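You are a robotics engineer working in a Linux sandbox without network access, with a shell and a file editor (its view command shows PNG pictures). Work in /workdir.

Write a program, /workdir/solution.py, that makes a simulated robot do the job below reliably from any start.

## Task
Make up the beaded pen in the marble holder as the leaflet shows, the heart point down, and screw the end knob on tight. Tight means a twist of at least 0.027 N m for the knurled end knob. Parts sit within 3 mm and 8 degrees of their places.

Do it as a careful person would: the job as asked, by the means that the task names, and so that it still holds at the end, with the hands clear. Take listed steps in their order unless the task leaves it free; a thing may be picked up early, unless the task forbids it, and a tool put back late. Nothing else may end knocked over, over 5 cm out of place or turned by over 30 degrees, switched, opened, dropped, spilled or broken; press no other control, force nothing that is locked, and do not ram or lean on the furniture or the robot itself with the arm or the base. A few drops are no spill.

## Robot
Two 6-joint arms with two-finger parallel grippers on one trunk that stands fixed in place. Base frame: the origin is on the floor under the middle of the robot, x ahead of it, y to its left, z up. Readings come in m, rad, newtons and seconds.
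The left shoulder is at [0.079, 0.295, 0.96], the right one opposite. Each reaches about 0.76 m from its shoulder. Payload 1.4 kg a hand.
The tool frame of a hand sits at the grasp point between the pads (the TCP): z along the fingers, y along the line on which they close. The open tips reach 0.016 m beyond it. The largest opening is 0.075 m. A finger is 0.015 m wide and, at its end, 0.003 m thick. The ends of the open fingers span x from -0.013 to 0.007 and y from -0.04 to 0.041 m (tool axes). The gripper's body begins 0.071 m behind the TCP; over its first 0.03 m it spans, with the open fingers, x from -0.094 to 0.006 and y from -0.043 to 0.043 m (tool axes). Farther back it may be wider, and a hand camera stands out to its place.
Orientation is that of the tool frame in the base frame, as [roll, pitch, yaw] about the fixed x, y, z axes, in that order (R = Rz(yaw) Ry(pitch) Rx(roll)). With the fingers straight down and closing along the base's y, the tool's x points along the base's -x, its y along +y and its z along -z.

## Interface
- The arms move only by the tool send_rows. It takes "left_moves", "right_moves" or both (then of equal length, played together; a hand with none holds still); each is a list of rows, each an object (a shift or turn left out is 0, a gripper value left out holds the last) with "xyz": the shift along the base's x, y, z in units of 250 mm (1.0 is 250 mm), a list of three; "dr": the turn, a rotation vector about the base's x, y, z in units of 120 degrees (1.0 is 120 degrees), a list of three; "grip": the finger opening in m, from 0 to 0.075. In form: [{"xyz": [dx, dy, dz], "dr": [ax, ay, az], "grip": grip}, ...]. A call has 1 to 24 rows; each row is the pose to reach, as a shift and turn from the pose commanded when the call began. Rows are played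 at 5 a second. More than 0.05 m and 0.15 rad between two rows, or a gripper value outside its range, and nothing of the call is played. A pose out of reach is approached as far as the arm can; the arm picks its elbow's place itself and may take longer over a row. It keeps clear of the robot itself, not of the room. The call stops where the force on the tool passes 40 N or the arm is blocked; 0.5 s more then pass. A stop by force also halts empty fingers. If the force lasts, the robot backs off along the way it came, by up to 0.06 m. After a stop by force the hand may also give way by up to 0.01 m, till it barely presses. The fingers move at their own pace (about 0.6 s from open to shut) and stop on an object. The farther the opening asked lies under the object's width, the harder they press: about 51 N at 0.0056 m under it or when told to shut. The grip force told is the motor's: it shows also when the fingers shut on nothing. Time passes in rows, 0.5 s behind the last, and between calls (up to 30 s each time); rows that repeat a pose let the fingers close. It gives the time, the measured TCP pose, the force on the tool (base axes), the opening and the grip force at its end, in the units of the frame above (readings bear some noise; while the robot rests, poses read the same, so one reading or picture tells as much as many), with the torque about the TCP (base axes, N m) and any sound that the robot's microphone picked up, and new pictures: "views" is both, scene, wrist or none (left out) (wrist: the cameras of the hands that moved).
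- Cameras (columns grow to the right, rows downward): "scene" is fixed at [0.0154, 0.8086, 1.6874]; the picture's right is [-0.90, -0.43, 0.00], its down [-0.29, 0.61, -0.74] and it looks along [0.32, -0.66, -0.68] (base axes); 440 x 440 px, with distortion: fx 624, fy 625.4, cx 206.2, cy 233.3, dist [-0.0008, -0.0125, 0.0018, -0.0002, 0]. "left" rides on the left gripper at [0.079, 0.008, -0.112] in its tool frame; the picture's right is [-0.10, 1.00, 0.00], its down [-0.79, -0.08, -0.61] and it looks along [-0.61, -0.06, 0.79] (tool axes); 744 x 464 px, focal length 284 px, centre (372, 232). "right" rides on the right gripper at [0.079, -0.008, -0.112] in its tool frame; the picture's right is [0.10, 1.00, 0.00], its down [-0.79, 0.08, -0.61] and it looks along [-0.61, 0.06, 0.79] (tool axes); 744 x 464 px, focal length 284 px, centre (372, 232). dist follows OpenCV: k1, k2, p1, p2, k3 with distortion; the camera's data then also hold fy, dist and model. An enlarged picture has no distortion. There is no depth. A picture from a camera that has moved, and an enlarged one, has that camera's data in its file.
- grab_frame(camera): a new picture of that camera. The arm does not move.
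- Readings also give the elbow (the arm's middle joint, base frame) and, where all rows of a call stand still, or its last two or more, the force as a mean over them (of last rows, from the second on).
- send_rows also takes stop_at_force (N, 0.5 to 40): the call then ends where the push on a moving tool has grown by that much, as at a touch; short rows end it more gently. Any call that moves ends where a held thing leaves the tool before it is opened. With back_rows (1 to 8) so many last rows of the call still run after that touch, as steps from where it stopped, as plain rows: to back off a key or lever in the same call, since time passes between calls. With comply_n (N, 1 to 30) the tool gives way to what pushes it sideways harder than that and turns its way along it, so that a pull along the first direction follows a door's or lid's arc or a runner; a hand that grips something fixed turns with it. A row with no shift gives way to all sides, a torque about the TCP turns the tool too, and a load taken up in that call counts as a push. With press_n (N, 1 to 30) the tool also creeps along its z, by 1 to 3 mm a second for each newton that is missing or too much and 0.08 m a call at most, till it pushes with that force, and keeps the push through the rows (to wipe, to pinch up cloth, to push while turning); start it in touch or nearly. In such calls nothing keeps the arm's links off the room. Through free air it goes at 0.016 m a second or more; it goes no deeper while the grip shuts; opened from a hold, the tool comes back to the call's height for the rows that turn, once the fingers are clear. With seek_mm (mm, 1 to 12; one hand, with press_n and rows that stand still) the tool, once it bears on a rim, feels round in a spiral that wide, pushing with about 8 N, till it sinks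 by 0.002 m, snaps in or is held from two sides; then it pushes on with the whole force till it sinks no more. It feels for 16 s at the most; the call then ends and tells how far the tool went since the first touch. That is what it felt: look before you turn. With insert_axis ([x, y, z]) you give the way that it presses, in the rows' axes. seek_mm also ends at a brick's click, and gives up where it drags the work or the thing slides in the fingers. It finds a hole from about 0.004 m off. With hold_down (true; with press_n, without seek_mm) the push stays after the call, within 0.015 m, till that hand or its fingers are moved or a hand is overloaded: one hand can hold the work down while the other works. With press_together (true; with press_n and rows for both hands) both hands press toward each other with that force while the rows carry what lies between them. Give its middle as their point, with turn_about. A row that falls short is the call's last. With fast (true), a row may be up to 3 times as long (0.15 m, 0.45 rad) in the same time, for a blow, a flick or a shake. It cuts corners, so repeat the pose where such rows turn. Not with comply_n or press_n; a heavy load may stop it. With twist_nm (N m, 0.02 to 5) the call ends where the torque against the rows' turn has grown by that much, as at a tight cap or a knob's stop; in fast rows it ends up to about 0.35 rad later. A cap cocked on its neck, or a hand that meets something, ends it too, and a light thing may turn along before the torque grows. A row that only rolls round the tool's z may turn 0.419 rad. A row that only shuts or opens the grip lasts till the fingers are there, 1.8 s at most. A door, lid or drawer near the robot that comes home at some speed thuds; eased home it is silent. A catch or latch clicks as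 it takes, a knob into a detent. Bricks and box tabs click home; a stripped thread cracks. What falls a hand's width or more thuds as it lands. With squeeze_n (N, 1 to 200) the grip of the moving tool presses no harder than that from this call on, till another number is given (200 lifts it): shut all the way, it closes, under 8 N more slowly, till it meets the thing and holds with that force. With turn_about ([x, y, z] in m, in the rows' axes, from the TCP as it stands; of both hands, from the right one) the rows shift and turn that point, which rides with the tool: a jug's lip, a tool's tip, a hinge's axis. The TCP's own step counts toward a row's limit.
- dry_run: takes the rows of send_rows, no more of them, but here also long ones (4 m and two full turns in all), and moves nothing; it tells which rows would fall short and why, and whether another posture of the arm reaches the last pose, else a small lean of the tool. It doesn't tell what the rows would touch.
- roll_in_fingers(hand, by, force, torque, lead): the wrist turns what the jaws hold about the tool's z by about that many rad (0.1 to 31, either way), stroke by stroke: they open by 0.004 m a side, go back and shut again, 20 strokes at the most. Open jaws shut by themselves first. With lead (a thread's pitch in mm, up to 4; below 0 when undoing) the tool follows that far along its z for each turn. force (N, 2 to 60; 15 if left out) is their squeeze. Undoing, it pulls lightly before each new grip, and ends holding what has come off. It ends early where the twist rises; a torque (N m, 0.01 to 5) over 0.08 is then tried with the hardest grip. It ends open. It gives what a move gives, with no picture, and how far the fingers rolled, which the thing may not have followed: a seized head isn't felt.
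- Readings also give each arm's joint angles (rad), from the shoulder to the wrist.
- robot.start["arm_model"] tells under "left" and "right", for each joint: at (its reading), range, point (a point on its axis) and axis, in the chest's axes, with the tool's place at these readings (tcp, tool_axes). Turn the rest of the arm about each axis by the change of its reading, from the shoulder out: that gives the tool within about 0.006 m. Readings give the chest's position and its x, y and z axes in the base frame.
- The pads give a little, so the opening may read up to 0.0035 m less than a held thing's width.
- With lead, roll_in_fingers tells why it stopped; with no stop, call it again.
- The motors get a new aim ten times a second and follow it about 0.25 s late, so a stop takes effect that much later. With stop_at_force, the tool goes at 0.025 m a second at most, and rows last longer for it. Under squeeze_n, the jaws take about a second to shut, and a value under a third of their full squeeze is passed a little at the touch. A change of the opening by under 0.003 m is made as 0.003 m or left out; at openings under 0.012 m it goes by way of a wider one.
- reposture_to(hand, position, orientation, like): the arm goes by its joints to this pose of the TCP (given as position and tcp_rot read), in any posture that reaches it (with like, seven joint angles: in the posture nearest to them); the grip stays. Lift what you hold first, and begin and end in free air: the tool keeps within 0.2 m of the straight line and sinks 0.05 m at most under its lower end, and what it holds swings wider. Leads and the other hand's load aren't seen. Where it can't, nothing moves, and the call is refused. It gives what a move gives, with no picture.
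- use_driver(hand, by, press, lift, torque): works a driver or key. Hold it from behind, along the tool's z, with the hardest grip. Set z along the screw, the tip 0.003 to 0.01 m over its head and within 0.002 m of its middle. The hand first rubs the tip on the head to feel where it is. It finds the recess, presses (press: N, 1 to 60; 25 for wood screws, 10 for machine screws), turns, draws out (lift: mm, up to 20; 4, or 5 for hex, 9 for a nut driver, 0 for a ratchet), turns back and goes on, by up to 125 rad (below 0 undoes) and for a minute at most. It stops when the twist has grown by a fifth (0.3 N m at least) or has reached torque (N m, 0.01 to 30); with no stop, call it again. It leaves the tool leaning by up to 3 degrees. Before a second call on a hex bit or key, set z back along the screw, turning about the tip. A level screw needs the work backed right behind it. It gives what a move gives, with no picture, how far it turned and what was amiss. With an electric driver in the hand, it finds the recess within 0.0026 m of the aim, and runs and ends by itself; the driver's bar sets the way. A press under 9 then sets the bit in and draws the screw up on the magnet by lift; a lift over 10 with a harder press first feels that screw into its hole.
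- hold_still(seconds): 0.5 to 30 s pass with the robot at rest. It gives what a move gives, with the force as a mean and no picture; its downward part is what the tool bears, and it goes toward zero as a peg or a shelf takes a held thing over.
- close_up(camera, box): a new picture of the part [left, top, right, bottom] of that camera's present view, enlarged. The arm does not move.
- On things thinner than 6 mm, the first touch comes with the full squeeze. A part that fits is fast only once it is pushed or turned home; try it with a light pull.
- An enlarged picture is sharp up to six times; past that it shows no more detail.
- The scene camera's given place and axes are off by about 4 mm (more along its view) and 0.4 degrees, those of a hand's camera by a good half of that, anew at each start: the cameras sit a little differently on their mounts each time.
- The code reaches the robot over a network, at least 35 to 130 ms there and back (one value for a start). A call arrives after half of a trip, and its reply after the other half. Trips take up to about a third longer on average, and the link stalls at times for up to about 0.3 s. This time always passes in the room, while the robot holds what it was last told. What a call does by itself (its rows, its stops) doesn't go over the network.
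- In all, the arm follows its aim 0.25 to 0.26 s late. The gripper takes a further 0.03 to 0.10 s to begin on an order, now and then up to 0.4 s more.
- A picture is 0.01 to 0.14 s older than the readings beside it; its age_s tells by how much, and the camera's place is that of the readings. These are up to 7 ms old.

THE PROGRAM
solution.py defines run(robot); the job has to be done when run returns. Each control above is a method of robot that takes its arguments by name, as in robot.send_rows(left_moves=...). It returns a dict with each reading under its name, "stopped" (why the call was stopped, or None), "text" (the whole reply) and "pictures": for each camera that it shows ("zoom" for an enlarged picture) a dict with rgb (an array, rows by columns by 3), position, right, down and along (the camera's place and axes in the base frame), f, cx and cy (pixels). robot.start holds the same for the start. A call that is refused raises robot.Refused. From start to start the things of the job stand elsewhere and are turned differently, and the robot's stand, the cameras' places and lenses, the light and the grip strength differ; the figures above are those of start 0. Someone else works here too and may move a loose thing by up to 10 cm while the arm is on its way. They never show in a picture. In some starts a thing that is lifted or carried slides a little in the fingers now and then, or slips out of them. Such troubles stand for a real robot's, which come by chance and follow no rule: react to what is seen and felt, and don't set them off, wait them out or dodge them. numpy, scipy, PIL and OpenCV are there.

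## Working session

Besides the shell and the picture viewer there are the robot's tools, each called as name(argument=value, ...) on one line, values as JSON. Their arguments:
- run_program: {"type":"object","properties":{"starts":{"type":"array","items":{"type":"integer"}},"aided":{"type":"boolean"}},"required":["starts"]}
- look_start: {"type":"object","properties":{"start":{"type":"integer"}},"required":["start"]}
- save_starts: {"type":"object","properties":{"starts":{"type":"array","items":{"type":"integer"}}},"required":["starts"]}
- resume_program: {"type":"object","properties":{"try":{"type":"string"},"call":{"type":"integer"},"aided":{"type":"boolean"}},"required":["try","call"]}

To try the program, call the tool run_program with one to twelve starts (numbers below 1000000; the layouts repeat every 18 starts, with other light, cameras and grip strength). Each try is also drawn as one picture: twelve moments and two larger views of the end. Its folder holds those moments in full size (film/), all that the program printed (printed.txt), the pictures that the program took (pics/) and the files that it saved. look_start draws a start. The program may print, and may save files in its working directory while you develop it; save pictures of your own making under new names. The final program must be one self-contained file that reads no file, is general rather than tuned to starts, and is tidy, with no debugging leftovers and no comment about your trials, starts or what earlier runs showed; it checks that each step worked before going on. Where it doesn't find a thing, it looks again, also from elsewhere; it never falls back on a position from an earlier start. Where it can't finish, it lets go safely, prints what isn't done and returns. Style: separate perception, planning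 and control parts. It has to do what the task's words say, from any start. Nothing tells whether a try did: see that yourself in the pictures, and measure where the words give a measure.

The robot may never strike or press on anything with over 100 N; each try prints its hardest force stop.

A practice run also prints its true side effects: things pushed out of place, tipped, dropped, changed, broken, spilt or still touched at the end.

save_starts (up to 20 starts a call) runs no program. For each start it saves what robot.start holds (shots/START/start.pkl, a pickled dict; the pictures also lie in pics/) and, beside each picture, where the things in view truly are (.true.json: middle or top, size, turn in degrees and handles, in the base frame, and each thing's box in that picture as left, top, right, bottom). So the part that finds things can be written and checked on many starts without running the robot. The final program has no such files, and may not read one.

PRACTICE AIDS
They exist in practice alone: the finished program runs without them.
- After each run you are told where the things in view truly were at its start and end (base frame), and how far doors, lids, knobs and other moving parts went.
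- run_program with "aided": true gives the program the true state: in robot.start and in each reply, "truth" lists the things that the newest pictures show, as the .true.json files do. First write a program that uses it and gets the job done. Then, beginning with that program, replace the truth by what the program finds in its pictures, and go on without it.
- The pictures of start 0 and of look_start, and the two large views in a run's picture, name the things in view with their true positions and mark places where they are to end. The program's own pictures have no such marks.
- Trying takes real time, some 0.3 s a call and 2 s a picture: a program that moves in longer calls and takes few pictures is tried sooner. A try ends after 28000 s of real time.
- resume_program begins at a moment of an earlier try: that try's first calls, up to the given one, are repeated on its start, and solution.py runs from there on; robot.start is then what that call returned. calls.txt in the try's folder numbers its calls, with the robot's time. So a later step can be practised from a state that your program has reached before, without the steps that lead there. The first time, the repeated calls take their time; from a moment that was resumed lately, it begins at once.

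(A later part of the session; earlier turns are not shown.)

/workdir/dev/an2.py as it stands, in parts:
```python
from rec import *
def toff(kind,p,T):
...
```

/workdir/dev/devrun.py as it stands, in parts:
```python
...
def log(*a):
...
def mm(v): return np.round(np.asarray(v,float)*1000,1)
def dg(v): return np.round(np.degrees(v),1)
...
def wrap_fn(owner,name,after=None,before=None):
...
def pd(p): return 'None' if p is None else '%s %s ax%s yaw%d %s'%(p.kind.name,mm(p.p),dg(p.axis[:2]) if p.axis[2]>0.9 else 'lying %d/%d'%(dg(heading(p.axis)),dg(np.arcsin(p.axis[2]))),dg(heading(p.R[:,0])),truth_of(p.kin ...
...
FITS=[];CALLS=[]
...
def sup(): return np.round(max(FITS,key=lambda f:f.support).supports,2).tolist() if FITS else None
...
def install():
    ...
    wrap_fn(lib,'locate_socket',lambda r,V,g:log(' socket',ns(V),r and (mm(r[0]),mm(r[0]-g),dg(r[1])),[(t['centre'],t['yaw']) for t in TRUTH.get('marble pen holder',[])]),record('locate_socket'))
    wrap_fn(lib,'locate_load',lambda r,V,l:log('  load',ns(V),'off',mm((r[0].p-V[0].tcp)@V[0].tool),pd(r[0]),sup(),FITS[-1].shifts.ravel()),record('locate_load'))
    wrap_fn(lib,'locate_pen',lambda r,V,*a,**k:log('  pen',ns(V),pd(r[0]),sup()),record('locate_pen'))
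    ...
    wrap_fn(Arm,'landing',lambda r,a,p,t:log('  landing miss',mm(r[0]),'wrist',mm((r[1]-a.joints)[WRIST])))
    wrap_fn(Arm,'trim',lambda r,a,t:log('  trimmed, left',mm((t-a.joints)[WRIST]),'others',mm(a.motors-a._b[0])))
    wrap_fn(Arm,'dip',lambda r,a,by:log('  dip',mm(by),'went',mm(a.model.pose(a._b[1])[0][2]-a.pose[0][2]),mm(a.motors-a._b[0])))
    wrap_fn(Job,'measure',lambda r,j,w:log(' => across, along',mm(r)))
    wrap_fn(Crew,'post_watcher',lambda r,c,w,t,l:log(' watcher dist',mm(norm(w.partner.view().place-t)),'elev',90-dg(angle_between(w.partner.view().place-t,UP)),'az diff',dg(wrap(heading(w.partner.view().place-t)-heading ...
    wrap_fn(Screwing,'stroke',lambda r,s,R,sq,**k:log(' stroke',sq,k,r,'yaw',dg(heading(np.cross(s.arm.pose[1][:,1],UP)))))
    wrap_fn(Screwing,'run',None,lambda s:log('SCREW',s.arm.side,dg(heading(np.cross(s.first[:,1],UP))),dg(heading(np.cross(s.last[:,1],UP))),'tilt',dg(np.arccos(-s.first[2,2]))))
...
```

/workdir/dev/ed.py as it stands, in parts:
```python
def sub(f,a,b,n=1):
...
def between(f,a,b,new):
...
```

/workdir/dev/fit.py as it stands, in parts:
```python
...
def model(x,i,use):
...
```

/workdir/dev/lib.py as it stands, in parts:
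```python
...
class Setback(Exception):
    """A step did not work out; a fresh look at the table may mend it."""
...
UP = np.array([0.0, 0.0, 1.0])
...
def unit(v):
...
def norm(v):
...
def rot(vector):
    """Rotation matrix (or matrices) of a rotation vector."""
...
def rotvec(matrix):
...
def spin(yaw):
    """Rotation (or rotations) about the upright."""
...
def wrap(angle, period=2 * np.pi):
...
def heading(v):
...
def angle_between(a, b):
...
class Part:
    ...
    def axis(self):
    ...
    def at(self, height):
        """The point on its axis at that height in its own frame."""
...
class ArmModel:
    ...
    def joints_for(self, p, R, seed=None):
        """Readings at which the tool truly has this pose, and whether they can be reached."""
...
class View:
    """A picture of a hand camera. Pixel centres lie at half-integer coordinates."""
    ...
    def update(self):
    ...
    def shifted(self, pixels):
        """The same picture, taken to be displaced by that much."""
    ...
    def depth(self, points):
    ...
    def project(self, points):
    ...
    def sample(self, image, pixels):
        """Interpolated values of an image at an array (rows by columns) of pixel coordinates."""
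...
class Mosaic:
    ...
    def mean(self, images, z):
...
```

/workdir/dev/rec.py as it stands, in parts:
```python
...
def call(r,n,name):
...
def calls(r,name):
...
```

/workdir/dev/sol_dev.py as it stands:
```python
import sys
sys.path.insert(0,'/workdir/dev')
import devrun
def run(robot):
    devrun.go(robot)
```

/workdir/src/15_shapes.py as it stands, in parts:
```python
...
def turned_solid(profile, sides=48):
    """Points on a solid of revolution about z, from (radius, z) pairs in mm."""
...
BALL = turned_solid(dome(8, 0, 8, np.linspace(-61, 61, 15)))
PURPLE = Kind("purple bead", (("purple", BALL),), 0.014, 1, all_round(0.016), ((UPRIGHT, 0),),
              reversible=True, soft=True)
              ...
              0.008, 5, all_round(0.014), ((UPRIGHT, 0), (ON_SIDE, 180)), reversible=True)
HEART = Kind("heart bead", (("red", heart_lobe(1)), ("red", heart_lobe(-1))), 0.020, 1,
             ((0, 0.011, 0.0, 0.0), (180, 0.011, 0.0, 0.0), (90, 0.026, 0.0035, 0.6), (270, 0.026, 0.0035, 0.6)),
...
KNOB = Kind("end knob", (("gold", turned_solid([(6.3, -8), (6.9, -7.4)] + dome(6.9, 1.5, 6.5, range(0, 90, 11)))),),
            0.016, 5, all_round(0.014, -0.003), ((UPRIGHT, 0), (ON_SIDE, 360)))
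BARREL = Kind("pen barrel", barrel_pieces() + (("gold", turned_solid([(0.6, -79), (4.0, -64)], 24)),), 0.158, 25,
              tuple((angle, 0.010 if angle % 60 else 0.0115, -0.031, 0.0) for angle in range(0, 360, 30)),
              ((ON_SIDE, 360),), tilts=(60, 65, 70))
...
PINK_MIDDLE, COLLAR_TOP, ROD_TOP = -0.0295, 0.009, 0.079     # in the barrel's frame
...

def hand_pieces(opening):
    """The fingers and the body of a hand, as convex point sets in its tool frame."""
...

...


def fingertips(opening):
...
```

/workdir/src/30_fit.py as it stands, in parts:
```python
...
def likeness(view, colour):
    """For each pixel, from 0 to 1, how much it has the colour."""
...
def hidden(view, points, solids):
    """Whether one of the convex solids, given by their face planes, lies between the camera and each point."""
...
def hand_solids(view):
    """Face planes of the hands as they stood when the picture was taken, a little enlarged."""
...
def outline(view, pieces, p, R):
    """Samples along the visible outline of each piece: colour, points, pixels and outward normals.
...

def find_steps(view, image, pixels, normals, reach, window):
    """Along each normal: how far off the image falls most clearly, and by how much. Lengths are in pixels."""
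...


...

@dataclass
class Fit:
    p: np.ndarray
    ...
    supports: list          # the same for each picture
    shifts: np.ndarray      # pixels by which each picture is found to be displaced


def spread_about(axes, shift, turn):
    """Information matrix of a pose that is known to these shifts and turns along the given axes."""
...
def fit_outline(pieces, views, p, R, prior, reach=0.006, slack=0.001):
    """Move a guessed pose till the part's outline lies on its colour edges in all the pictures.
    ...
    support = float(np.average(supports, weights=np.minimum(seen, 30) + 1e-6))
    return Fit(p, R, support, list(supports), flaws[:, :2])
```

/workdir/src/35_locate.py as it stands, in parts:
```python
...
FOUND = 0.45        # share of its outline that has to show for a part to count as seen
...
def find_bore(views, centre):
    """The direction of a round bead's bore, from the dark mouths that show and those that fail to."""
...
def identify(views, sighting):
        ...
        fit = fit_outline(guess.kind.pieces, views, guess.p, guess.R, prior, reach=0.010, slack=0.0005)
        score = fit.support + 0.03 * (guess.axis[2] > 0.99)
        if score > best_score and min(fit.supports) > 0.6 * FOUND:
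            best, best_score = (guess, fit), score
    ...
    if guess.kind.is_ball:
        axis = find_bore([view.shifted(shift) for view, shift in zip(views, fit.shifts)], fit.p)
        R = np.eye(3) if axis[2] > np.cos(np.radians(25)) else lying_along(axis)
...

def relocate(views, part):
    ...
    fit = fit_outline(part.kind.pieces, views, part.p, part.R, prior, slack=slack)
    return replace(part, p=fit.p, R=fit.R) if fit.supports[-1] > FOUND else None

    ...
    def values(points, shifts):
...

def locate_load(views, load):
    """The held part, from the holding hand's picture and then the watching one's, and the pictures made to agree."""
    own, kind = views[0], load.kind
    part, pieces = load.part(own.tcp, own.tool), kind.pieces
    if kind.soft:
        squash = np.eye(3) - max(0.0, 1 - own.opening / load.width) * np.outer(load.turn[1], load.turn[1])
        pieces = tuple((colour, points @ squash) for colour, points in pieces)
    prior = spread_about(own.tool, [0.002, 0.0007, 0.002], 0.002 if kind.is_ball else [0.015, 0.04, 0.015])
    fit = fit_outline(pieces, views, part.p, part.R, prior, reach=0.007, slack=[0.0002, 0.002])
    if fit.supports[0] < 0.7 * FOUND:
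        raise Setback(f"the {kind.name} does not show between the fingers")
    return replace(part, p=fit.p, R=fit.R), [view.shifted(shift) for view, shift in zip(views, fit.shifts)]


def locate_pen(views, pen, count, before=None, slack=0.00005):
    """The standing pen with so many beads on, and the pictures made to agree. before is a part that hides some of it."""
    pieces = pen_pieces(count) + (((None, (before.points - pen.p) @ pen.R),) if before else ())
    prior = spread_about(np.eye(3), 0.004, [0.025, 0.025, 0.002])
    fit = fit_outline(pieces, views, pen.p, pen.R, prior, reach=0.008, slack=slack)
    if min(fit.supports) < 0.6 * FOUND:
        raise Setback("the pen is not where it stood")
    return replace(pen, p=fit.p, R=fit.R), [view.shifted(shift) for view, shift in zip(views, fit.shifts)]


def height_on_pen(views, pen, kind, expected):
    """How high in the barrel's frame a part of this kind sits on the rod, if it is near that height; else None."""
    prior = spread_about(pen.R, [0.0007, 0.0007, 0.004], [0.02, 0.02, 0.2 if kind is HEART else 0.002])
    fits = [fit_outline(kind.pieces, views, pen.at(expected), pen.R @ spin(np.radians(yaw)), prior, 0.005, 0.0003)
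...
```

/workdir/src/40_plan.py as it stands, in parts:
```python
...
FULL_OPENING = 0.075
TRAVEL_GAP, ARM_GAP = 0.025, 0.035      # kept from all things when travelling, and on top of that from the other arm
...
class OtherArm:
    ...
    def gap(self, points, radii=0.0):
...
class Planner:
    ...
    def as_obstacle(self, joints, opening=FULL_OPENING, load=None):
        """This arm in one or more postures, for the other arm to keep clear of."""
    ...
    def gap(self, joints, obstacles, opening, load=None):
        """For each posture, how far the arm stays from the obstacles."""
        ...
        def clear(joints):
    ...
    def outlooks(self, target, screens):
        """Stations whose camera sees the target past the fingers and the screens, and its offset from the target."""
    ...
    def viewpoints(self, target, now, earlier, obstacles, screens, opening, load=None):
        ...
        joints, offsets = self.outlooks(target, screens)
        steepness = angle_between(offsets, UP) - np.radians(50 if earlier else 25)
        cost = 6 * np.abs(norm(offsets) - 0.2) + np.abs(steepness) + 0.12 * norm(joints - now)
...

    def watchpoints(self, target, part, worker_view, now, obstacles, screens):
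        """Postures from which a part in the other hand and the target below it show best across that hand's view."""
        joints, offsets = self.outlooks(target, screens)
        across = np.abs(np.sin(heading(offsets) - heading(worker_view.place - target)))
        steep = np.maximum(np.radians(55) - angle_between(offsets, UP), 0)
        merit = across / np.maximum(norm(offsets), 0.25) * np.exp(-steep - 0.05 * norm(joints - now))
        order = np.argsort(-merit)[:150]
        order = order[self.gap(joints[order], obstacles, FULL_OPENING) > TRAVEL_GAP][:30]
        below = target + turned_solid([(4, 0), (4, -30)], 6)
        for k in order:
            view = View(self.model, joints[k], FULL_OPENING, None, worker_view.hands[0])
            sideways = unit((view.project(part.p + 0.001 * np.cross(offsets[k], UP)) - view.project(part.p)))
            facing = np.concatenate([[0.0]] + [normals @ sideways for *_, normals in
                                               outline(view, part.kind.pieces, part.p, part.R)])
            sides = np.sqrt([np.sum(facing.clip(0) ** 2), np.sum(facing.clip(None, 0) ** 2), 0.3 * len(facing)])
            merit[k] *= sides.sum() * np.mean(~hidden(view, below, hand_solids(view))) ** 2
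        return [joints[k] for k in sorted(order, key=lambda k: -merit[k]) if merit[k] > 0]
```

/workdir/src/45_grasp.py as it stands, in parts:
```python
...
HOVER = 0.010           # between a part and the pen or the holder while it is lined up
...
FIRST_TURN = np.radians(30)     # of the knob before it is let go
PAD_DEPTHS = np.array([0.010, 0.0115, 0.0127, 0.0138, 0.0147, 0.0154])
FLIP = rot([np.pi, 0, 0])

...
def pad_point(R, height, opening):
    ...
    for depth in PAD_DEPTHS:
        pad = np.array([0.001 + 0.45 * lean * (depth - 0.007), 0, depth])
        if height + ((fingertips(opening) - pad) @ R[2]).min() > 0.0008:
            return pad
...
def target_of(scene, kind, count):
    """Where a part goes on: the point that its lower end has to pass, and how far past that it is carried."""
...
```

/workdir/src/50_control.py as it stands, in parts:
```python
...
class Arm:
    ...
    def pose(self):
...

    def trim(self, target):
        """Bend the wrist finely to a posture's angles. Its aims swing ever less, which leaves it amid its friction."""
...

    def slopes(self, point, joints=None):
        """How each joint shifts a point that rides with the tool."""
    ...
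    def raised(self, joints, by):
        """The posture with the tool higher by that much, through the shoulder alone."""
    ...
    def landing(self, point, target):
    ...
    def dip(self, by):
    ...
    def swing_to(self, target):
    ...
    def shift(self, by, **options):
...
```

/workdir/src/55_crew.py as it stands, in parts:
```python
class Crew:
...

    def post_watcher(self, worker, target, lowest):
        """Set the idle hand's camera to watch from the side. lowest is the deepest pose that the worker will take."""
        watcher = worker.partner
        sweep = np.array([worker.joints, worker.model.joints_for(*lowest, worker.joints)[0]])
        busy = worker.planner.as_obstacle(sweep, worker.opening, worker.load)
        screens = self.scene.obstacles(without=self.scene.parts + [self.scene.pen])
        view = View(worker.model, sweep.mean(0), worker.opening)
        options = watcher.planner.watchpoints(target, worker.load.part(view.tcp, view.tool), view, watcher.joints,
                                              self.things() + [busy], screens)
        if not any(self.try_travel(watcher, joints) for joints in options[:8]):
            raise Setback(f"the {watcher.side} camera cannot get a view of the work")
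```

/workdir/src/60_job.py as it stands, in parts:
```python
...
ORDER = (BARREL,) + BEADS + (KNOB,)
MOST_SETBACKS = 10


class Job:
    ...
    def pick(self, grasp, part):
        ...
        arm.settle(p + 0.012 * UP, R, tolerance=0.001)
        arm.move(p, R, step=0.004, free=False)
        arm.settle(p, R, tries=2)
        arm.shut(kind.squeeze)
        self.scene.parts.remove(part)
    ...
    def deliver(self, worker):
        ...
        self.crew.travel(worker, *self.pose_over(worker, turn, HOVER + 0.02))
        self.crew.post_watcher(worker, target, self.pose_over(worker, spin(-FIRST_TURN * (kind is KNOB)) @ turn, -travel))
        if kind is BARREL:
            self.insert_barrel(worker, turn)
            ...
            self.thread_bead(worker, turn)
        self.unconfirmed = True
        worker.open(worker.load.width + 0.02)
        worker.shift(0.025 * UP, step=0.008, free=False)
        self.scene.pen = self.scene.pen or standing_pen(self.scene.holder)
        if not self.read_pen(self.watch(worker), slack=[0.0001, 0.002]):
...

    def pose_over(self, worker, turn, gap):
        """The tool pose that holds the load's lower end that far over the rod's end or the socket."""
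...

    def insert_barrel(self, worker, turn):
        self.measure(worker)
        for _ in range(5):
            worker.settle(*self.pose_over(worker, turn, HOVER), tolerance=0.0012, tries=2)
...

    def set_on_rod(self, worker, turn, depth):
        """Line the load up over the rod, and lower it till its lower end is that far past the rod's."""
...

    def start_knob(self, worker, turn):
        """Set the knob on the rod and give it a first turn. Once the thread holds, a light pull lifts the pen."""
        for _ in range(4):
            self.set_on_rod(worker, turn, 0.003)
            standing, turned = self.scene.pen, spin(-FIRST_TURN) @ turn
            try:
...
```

View /workdir/a.png

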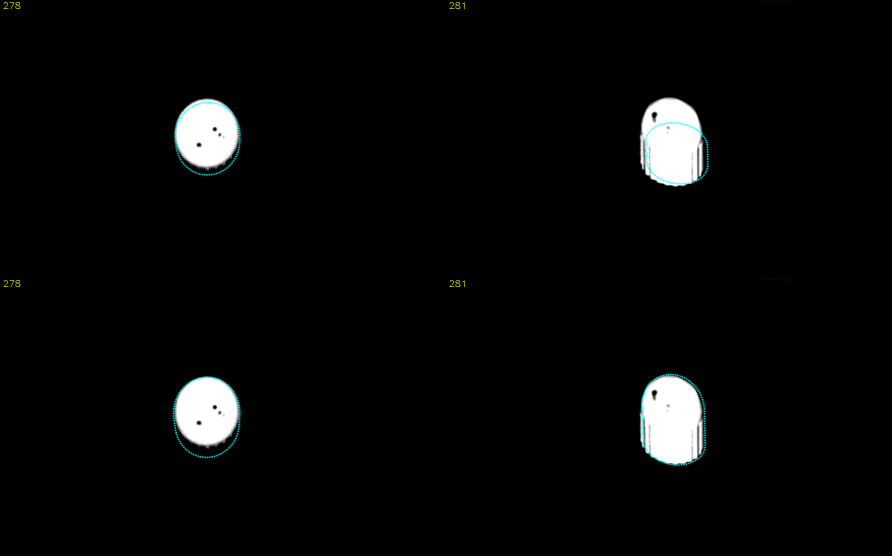

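```bash
cd /workdir; cat > /tmp/e.py <<'E'
import sys;sys.path.insert(0,'/workdir/dev')
from ed import *
# ---- fit: spill
sub('30_fit.py','''@dataclass
class Fit:''','''def spill(view, pieces, p, R):
    """The share of the outline beyond which the part's colour goes on."""
    step = 0.0015 * view.f / view.depth(p)
    beyond = [view.sample(likeness(view, colour), (pixels + step * normals)[None])[0] > 0.5
              for colour, _, pixels, normals in outline(view, pieces, p, R)]
    return float(np.mean(np.concatenate(beyond))) if beyond else 0.0


@dataclass
class Fit:''')
sub('30_fit.py','''    shifts: np.ndarray      # pixels by which each picture is found to be displaced
''','''    views: list             # the pictures, displaced so that they agree
''')
sub('30_fit.py','''    return Fit(p, R, support, list(supports), flaws[:, :2])''','''    return Fit(p, R, support, list(supports), [view.shifted(flaw[:2]) for view, flaw in zip(views, flaws)])''')
sub('35_locate.py','''        score = fit.support + 0.03 * (guess.axis[2] > 0.99)
''','''        excess = max(spill(view, guess.kind.pieces, fit.p, fit.R) for view in fit.views)
        score = fit.support - excess + 0.03 * (guess.axis[2] > 0.99)
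''')
sub('35_locate.py','find_bore([view.shifted(shift) for view, shift in zip(views, fit.shifts)], fit.p)','find_bore(fit.views, fit.p)')
sub('35_locate.py','''    return replace(part, p=fit.p, R=fit.R) if fit.supports[-1] > FOUND else None''','''    shown = fit.supports[-1] - spill(fit.views[-1], part.kind.pieces, fit.p, fit.R)
    return replace(part, p=fit.p, R=fit.R) if shown > 0.9 * FOUND else None''')
between('35_locate.py','def locate_load(','def locate_pen(','''def locate_load(views, load):
    """The held part, from the holding hand's picture and then the watching one's, and the pictures made to agree.

    The part may have slid along the pads, and turned about the line on which they close.
    """
    own, kind = views[0], load.kind
    part, pieces = load.part(own.tcp, own.tool), kind.pieces
    if kind.soft:
        squash = np.eye(3) - max(0.0, 1 - own.opening / load.width) * np.outer(load.turn[1], load.turn[1])
        pieces = tuple((colour, points @ squash) for colour, points in pieces)

    def fit_turned(angle, slid):
        turn, pad = rot(angle * own.tool[:, 1]), own.tcp + PAD_DEPTHS[0] * own.tool[:, 2]
        prior = spread_about(own.tool, [slid, 0.0007, slid], 0.002 if kind.is_ball else [0.015, 25 * slid, 0.015])
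        return fit_outline(pieces, views, pad + turn @ (part.p - pad), turn @ part.R, prior, 0.010, [0.0002, 0.003])

    fit = fit_turned(0.0, 0.002)
    if min(fit.supports) < 0.65:
        angles = np.radians([0] if kind.is_ball else np.arange(-3, 4) * (4 if kind is BARREL else 15))
        other = max((fit_turned(angle, 0.005) for angle in angles), key=lambda other: sum(other.supports))
        fit = other if sum(other.supports) > sum(fit.supports) + 0.2 else fit
    if min(fit.supports) < 0.7 * FOUND:
        raise Setback(f"the {kind.name} does not show between the fingers")
    return replace(part, p=fit.p, R=fit.R), fit.views


''')
sub('35_locate.py','''[view.shifted(shift) for view, shift in zip(views, fit.shifts)]''','fit.views')
sub('45_grasp.py','''PAD_DEPTHS = np.array([0.010, 0.0115, 0.0127, 0.0138, 0.0147, 0.0154])
''','')
sub('15_shapes.py','''def hand_pieces(''','''PAD_DEPTHS = (0.010, 0.011, 0.012, 0.013, 0.0138, 0.0145, 0.0152)      # along the tool's z, where the pads may hold


def hand_pieces(''')
sub('45_grasp.py','''0.001 + 0.45 * lean * (depth - 0.007), 0, depth])
        if height + ((fingertips(opening) - pad) @ R[2]).min() > 0.0008:''','''0.001 + 0.33 * lean * (depth - 0.007), 0, depth])
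        if height + ((fingertips(opening) - pad) @ R[2]).min() > 0.0002:''')
sub('15_shapes.py','0.014, 1, all_round','0.014, 3, all_round')
sub('15_shapes.py','0.020, 1,','0.020, 3,')
# ---- looking
sub('40_plan.py','np.radians(50 if earlier else 25)','np.radians(52 if earlier else 38)')
between('40_plan.py','    def watchpoints(',None,'''    def watchpoints(self, target, part, worker_view, now, obstacles, screens):
        """Postures from which a part in the other hand and the target below it show best, each from another side.

        The line of sight has to cross that of the other hand's camera, and yet to pass between its fingers.
        """
        joints, offsets = self.outlooks(target, screens)
        across = np.abs(np.sin(heading(offsets) - heading(worker_view.place - target)))
        steep = np.maximum(np.radians(55) - angle_between(offsets, UP), 0)
        merit = across / np.maximum(norm(offsets), 0.25) * np.exp(-steep - 0.05 * norm(joints - now))
        sectors = np.round(heading(offsets) / np.radians(8))
        order = np.concatenate([[]] + [np.flatnonzero(sectors == sector)[np.argsort(-merit[sectors == sector])[:12]]
                                       for sector in set(sectors[across > 0.5])]).astype(int)
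        order = order[self.gap(joints[order], obstacles, FULL_OPENING) > TRAVEL_GAP] if len(order) else order
        below, best = target + turned_solid([(4, 0), (4, -30)], 6), {}
        for k in order:
            if len(best.setdefault(sectors[k], [])) < 4:
                view = View(self.model, joints[k], FULL_OPENING, None, worker_view.hands[0])
                merit[k] *= bulk_in_sight(view, part) * np.mean(~hidden(view, below, hand_solids(view))) ** 2
                best[sectors[k]].append(k)
        chosen = [max(ks, key=lambda k: merit[k]) for ks in best.values()]
        return [joints[k] for k in sorted(chosen, key=lambda k: -merit[k]) if merit[k] > 0]
''')
sub('30_fit.py','''def find_steps(''','''def bulk_in_sight(view, part):
    """How well the visible outline of a held part fixes it sideways, even if it sits a little deeper in the fingers."""
    deeper = part.p - 0.002 * view.other_hand[1][:, 2]
    sideways = unit(view.project(deeper + 0.001 * np.cross(view.place - deeper, UP)) - view.project(deeper))
    facing = np.concatenate([[0.0]] + [normals @ sideways for *_, normals in outline(view, part.kind.pieces, deeper, part.R)])
    return np.sum(facing ** 2) ** 0.5 + 0.5 * min(np.sum(facing.clip(0) ** 2), np.sum(facing.clip(None, 0) ** 2)) ** 0.5 \\
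        + 0.1 * min(len(facing), 24)


def find_steps(''')
between('55_crew.py','    def post_watcher(',None,'''    def watch_posts(self, worker, target, lowest):
        """Set the idle hand's camera to watch from the side, at one place after another.

        lowest is the deepest pose that the worker will take.
        """
        watcher = worker.partner
        sweep = np.array([worker.joints, worker.model.joints_for(*lowest, worker.joints)[0]])
        busy = worker.planner.as_obstacle(sweep, worker.opening, worker.load)
        screens = self.scene.obstacles(without=self.scene.parts + [self.scene.pen])
        view = View(worker.model, sweep.mean(0), worker.opening)
        options = watcher.planner.watchpoints(target, worker.load.part(view.tcp, view.tool), view, watcher.joints,
                                              self.things() + [busy], screens)
        return (joints for joints in options[:5] if self.try_travel(watcher, joints))
''')
# ---- control
between('50_control.py','    def trim(','    def slopes(','')
# ---- job
sub('60_job.py','''        arm.move(p, R, step=0.004, free=False)
        arm.settle(p, R, tries=2)
''','''        on_table = kind is not BARREL and (p + fingertips(grasp.opening) @ R.T)[:, 2].min() < found.foot + 0.002
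        arm.move(p - TOUCH * on_table * UP, R, step=0.004, free=False)
        if not on_table:
            arm.settle(p, R, tolerance=0.0012, tries=2)
''')
sub('60_job.py','MOST_SETBACKS = 10\n','MOST_SETBACKS = 14\nTOUCH = 0.004       # by which the fingertips are aimed below the table, to be sure to get down round a low part\n')
sub('60_job.py','''        self.crew.post_watcher(worker, target, self.pose_over(worker, spin(-FIRST_TURN * (kind is KNOB)) @ turn, -travel))
''','''        self.post_watcher(worker, target, self.pose_over(worker, spin(-FIRST_TURN * (kind is KNOB)) @ turn, -travel))
''')
sub('60_job.py','''    def pose_over(''','''    def post_watcher(self, worker, target, lowest):
        """Find a place from which the idle hand's camera makes out both the load and its target."""
        setback = Setback(f"the {worker.partner.side} camera cannot get a view of the work")
        for _ in self.crew.watch_posts(worker, target, lowest):
            try:
                self.measure(worker)
                return
            except Setback as failure:
                setback = failure
        raise setback

    def pose_over(''')
sub('60_job.py','''    def insert_barrel(self, worker, turn):
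        self.measure(worker)
''','''    def insert_barrel(self, worker, turn):
''')
between('60_job.py','    def set_on_rod(','    def start_knob(','''    def line_up(self, worker, turn):
        """Hover the load so that the shoulder alone will bring it onto the rod. Returns how far over the rod it is."""
        load, standing, joints = worker.load, self.scene.pen, None
        for attempt in range(10):
            if joints is None:
                joints, reached = worker.model.joints_for(*self.pose_over(worker, turn, 0.0), worker.joints)
                if not reached:
                    break
                joints = worker.raised(joints, HOVER)
            worker.swing_to(joints)
            along = self.measure(worker)[1]
            part, pen = load.part(*worker.pose), self.scene.pen
            if along < 0.003 and pen.p[2] > standing.p[2] + 0.005:
                worker.dip(pen.p[2] - standing.p[2])
                self.let_go(worker)
                raise Setback(f"the {load.kind.name} sticks on the rod")
            miss, joints = worker.landing(part.at(-load.kind.height / 2), pen.at(ROD_TOP))
            askew = angle_between(part.axis, pen.axis) > np.radians(3.5) or norm(joints - worker.joints) > 0.025
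            if askew or not 0.4 * HOVER < along < 1.7 * HOVER:
                joints = None
            elif miss < 0.0008 + 0.00008 * attempt:
                return along
        raise Setback(f"the {load.kind.name} cannot be lined up")

    def thread_bead(self, worker, turn):
        load = worker.load
        for _ in range(4):
            worker.dip(self.line_up(worker, turn) + 0.008)
            across, along = self.measure(worker)
            if across < 0.002 and along > -0.004:
                worker.dip(0.006)
                across, along = self.measure(worker)
            if across < 0.003 and along < -0.004:
                travel = target_of(self.scene, load.kind, self.beads_on)[1] - load.overhang
                worker.move(*self.pose_over(worker, turn, -travel), step=0.005, free=False)
                return
            worker.dip(along - HOVER)
        raise Setback(f"the {load.kind.name} does not go onto the rod")

''')
sub('60_job.py','            self.set_on_rod(worker, turn, 0.003)\n','            worker.dip(self.line_up(worker, turn) + 0.004)\n')
sub('60_job.py','''        self.unconfirmed = True
        worker.open(worker.load.width + 0.02)
        worker.shift(0.025 * UP, step=0.008, free=False)
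''','''        self.let_go(worker)
''')
sub('60_job.py','''    def post_watcher(''','''    def let_go(self, worker):
        self.unconfirmed = True
        worker.open(worker.load.width + 0.02)
        worker.shift(0.025 * UP, step=0.008, free=False)

    def post_watcher(''')
D='/workdir/dev/devrun.py'
between(D,"    wrap_fn(Arm,'trim'","    wrap_fn(Arm,'dip'","")
sub(D,"sup(),FITS[-1].shifts.ravel())","sup(),len(FITS),r[1][1].centre-V[1].centre)")
between(D,"    wrap_fn(Crew,'post_watcher'","    wrap_fn(Screwing,'stroke'","""    wrap_fn(Job,'post_watcher',lambda r,c,w,t,l:log(' watcher dist',mm(norm(w.partner.view().place-t)),'elev',90-dg(angle_between(w.partner.view().place-t,UP)),'az diff',dg(wrap(heading(w.partner.view().place-t)-heading(w.view().place-t))),'worker yaw',dg(heading(np.cross(w.pose[1][:,1],UP)))))
""")
E
python3 /tmp/e.py; ./build.sh; cp dev/sol_dev.py solution.py; cat > dev/an3.py <<'E'
# replay recorded load / identify / relocate calls with the current code
from rec import *
what=sys.argv[1]
for r in sys.argv[2:]:
    if what=='load':
        for n in calls(r,'locate_load'):
            V,a,k,T=call(r,n,'locate_load');TRUTH.update(T);FITS.clear()
            try: p,W=locate_load(V,*a);s='%s off %s turn %s'%(pd(p),mm((p.p-V[0].tcp)@V[0].tool),dg(rotvec(p.R@a[0].part(V[0].tcp,V[0].tool).R.T)@V[0].tool)[1])
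            except Setback as e: s='FAIL'
            if len(FITS)>1 or s=='FAIL': print(r,n,s,np.round(FITS[0].supports,2).tolist(),sup())
    if what=='id':
        for name in('identify','relocate'):
          for n in calls(r,name):
            V,a,k,T=call(r,n,name);TRUTH.update(T);FITS.clear();p=getattr(lib,name)(V,*a);print(r,n,name[:2],pd(p),sup(),[round(spill(v,p.kind.pieces,p.p,p.R),2) for v in V] if p else '')
E
sed -i 's/^from rec import \*/from rec import *\nwrap_fn(lib,"fit_outline",lambda f,*a,**k:FITS.append(f))/' dev/an3.py; cd dev; export OMP_NUM_THREADS=1; python3 an3.py id 29.0 29.4 | cut -c1-170 & python3 an3.py load 29.1 29.4 31 | cut -c1-200 > /tmp/l.txt; wait; cat /tmp/l.txt
```

```text
29.0 50 id end knob [431.1 183.9 746.1] ax[0. 0.] yaw0 T-off [ 4.1  2.9 -1.9] yaw -3.0 tilt 0 [0.8, 0.99] [0.0, 0.0]
29.0 54 id pen barrel [513.8 183.1 760.9] axlying -75/0 yaw-75 T-off [ 2.8  5.1 -0.1] yaw 104.0 tilt 90 [0.71, 0.59] [0.0, 0.0]
29.0 104 id purple bead [ 485.2 -136.6  755. ] ax[0. 0.] yaw0 T-off [ 3.2  3.4 -2. ] yaw 15.0 tilt 0 [1.0, 0.89] [0.0, 0.0]
29.0 151 id gold spacer [582.5  83.2 739.1] ax[0. 0.] yaw0 T-off [ 3.5  4.2 -4.9] yaw -62.0 tilt 0 [0.87, 0.97] [0.0, 0.0]
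29.0 213 id end knob [430.2 182.2 745.2] ax[0. 0.] yaw0 T-off [ 3.2  1.2 -2.8] yaw -3.0 tilt 0 [0.9, 0.97] [0.0, 0.0]
29.0 217 id gold spacer [582.5  82.9 739.7] ax[0. 0.] yaw0 T-off [ 2.5  3.9 -4.3] yaw -66.0 tilt 0 [0.92, 0.85] [0.0, 0.0]
29.0 281 id end knob [431.3 182.6 743.7] ax[0. 0.] yaw0 T-off [ 4.3  1.6 -4.3] yaw -3.0 tilt 0 [1.0, 0.68] [0.0, 0.0]
29.0 59 re pen barrel [513.5 180.4 758.4] axlying -76/0 yaw43 T-off [ 2.5  2.4 -2.6] yaw 104.0 tilt 90 [0.76, 0.64, 0.52] [0.22, 0.0, 0.01]
29.0 111 re purple bead [ 486.9 -137.   754.9] ax[ 0. -0.] yaw0 T-off [ 4.9  3.  -2.1] yaw 15.0 tilt 0 [1.0, 0.89, 0.97] [0.07, 0.0, 0.0]
29.0 157 re gold spacer [582.5  82.3 739.7] ax[-0.  0.] yaw0 T-off [ 3.5  3.3 -4.3] yaw -62.0 tilt 0 [0.87, 0.97, 0.94] [0.0, 0.0, 0.0]
29.0 223 re gold spacer [582.5  82.8 740.3] ax[-0.  0.] yaw0 T-off [ 2.5  3.8 -3.7] yaw -66.0 tilt 0 [0.92, 0.84, 0.92] [0.0, 0.0, 0.0]
29.0 286 re None [1.0, 0.68, 0.67] 
29.4 49 id pen barrel [565.5 120.9 763.6] axlying -98/0 yaw-98 T-off [5.5 0.9 2.6] yaw 82.0 tilt 90 [0.76, 0.82] [0.03, 0.0]
29.4 89 id purple bead [466.4 -15.8 747.5] ax[0. 0.] yaw0 T-off [5.4 2.2 0.5] yaw -145.0 tilt 0 [1.0, 0.98] [0.0, 0.0]
29.4 139 id end knob [558.9   4.6 748.1] ax[0. 0.] yaw0 T-off [7.9 1.6 0.1] yaw -42.0 tilt 0 [0.99, 1.0] [0.0, 0.0]
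29.4 146 id gold spacer [ 463.  -119.9  753.4] ax[0. 0.] yaw0 T-off [ 6.   2.1 -0.6] yaw 150.0 tilt 0 [0.94, 0.77] [0.0, 0.0]
29.4 200 id end knob [558.3   2.6 746.4] ax[0. 0.] yaw0 T-off [ 7.3 -0.4 -1.6] yaw -42.0 tilt 0 [0.93, 0.99] [0.0, 0.0]
29.4 208 id gold spacer [ 498.1 -134.3  753.7] ax[0. 0.] yaw0 T-off [ 6.1  1.7 -0.3] yaw 154.0 tilt 0 [1.0, 0.8] [0.0, 0.0]
29.4 241 id heart bead [ 392.5 -184.4  751.1] ax[0. 0.] yaw37 T-off [6.5 2.6 1.1] yaw 38.0 tilt 0 [1.0, 0.91] [0.0, 0.0]
29.4 286 id gold spacer [ 572.4 -201.8  742.2] ax[0. 0.] yaw0 T-off [ 6.4  2.2 -1.8] yaw 33.0 tilt 0 [0.77, 0.99] [0.0, 0.0]
29.4 349 id end knob [558.6   4.6 747.3] ax[0. 0.] yaw0 T-off [ 7.6  1.6 -0.7] yaw -42.0 tilt 0 [1.0, 0.99] [0.0, 0.0]
29.4 356 id gold spacer [ 571.7 -201.9  742.1] ax[0. 0.] yaw0 T-off [ 5.7  2.1 -1.9] yaw 33.0 tilt 0 [0.92, 0.81] [0.0, 0.0]
29.4 54 re pen barrel [563.8 121.8 763.1] axlying -98/0 yaw-108 T-off [3.8 1.8 2.1] yaw 82.0 tilt 90 [0.72, 0.74, 0.67] [0.42, 0.2, 0.0]
29.4 97 re purple bead [467.5 -16.6 748.5] ax[-0.  0.] yaw0 T-off [6.5 1.4 1.5] yaw -145.0 tilt 0 [1.0, 0.99, 1.0] [0.01, 0.0, 0.0]
29.4 157 re None [0.94, 0.83, 0.0] 
29.4 213 re gold spacer [ 498.  -134.   752.9] ax[-0. -0.] yaw0 T-off [ 6.   2.  -1.1] yaw 154.0 tilt 0 [1.0, 0.81, 0.97] [0.12, 0.0, 0.0]
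29.4 247 re heart bead [ 392.8 -184.7  749.6] ax[0. 0.] yaw37 T-off [ 6.8  2.3 -0.4] yaw 38.0 tilt 0 [1.0, 0.9, 0.81] [0.0, 0.07, 0.0]
29.4 292 re gold spacer [ 572.1 -202.2  742.7] ax[-0.  0.] yaw0 T-off [ 6.1  1.8 -1.3] yaw 33.0 tilt 0 [0.77, 0.98, 1.0] [0.0, 0.0, 0.0]
29.4 362 re gold spacer [ 571.7 -202.1  743.2] ax[-0.  0.] yaw0 T-off [ 5.7  1.9 -0.8] yaw 33.0 tilt 0 [0.91, 0.81, 0.95] [0.0, 0.09, 0.0]
29.1 237 gold spacer [515.   99.5 934.5] ax[-0.9  0.3] yaw20 T-off [ 0.   2.5 -5.5] yaw 134.0 tilt 2 off [ 1.2 -0.4 15.3] turn 0.2 [1.0, 0.58] [1.0, 0.58]
29.1 240 gold spacer [514.7  99.6 918.3] ax[-2.1  1.4] yaw20 T-off [ 0.7  2.6 -6.7] yaw 134.0 tilt 3 off [ 0.8 -0.6 16.1] turn -0.4 [1.0, 0.58] [1.0, 0.67]
29.1 243 gold spacer [514.8 100.1 917.6] ax[-2.3  1.4] yaw20 T-off [ 0.8  3.1 -6.4] yaw 134.0 tilt 3 off [ 0.6 -0.7 16.3] turn -0.4 [1.0, 0.58] [1.0, 0.77]
29.1 264 gold spacer [513.3  99.8 915.1] ax[-1.3  0.4] yaw19 T-off [ 2.3  2.8 -6.9] yaw 134.0 tilt 1 off [ 0.3 -0.6 16.8] turn -0.1 [1.0, 0.58] [1.0, 0.75]
29.1 267 gold spacer [514.7 100.9 915.3] ax[-1.7  0.1] yaw20 T-off [ 1.7  2.9 -6.7] yaw 134.0 tilt 1 off [ 0.3 -0.6 16.9] turn -0.0 [1.0, 0.58] [1.0, 0.77]
29.1 300 heart bead [511.3 103.3 928.7] ax[-23.1   7.7] yaw-20 T-off [ 2.3  3.3 -6.3] yaw 159.0 tilt 25 off [10.4 -0.4 21.3] turn -24.1 [0.8, 0.28] [0.98, 0.85]
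29.1 344 heart bead [515.7 101.1 928.9] axlying 159/59 yaw-19 T-off [ 1.7  3.1 -6.1] yaw 160.0 tilt 31 off [10.1 -0.4 22.1] turn -29.0 [0.78, 0.2] [0.98, 0.98]
29.4 78 pen barrel [414.3 157.7 836.4] ax[-0.3 -0.3] yaw1 T-off [ 5.3 -1.3 -0.6] yaw 0.0 tilt 1 off [-30.8  -0.6   0.8] turn -0.4 [0.53, 0.86] [0.69, 0.79]
31 134 purple bead [588.5  75.1 935.2] ax[-0.3 -0.1] yaw20 T-off [-4.5 -1.9 -8.8] yaw -105.0 tilt 6 off [ 1.2  0.3 11.4] turn 0.0 [0.96, 0.42] [0.96, 0.42]
31 137 purple bead [589.8  72.7 914.9] ax[-1.1  0.7] yaw19 T-off [-4.2 -1.3 -9.1] yaw -106.0 tilt 6 off [ 1.2  0.4 11.4] turn 0.0 [0.94, 0.33] [0.94, 0.33]
31 140 FAIL [0.97, 0.25] [0.97, 0.25]
31 143 FAIL [0.93, 0.17] [0.93, 0.17]
31 146 FAIL [0.94, 0.0] [0.94, 0.0]
31 149 FAIL [0.96, 0.0] [0.96, 0.0]
31 152 FAIL [0.93, 0.0] [0.93, 0.0]
31 155 FAIL [0.96, 0.0] [0.96, 0.0]
31 158 FAIL [0.94, 0.0] [0.94, 0.0]
31 161 FAIL [0.93, 0.0] [0.93, 0.0]
31 164 FAIL [0.9, 0.0] [0.9, 0.0]
31 167 FAIL [0.93, 0.0] [0.93, 0.0]
31 170 FAIL [0.96, 0.0] [0.96, 0.0]
31 173 FAIL [0.96, 0.0] [0.96, 0.0]
31 176 FAIL [0.91, 0.0] [0.91, 0.0]
31 179 FAIL [0.9, 0.0] [0.9, 0.0]
31 182 FAIL [0.93, 0.0] [0.93, 0.0]
31 185 FAIL [0.96, 0.0] [0.96, 0.0]
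31 188 FAIL [0.91, 0.0] [0.91, 0.0]
```

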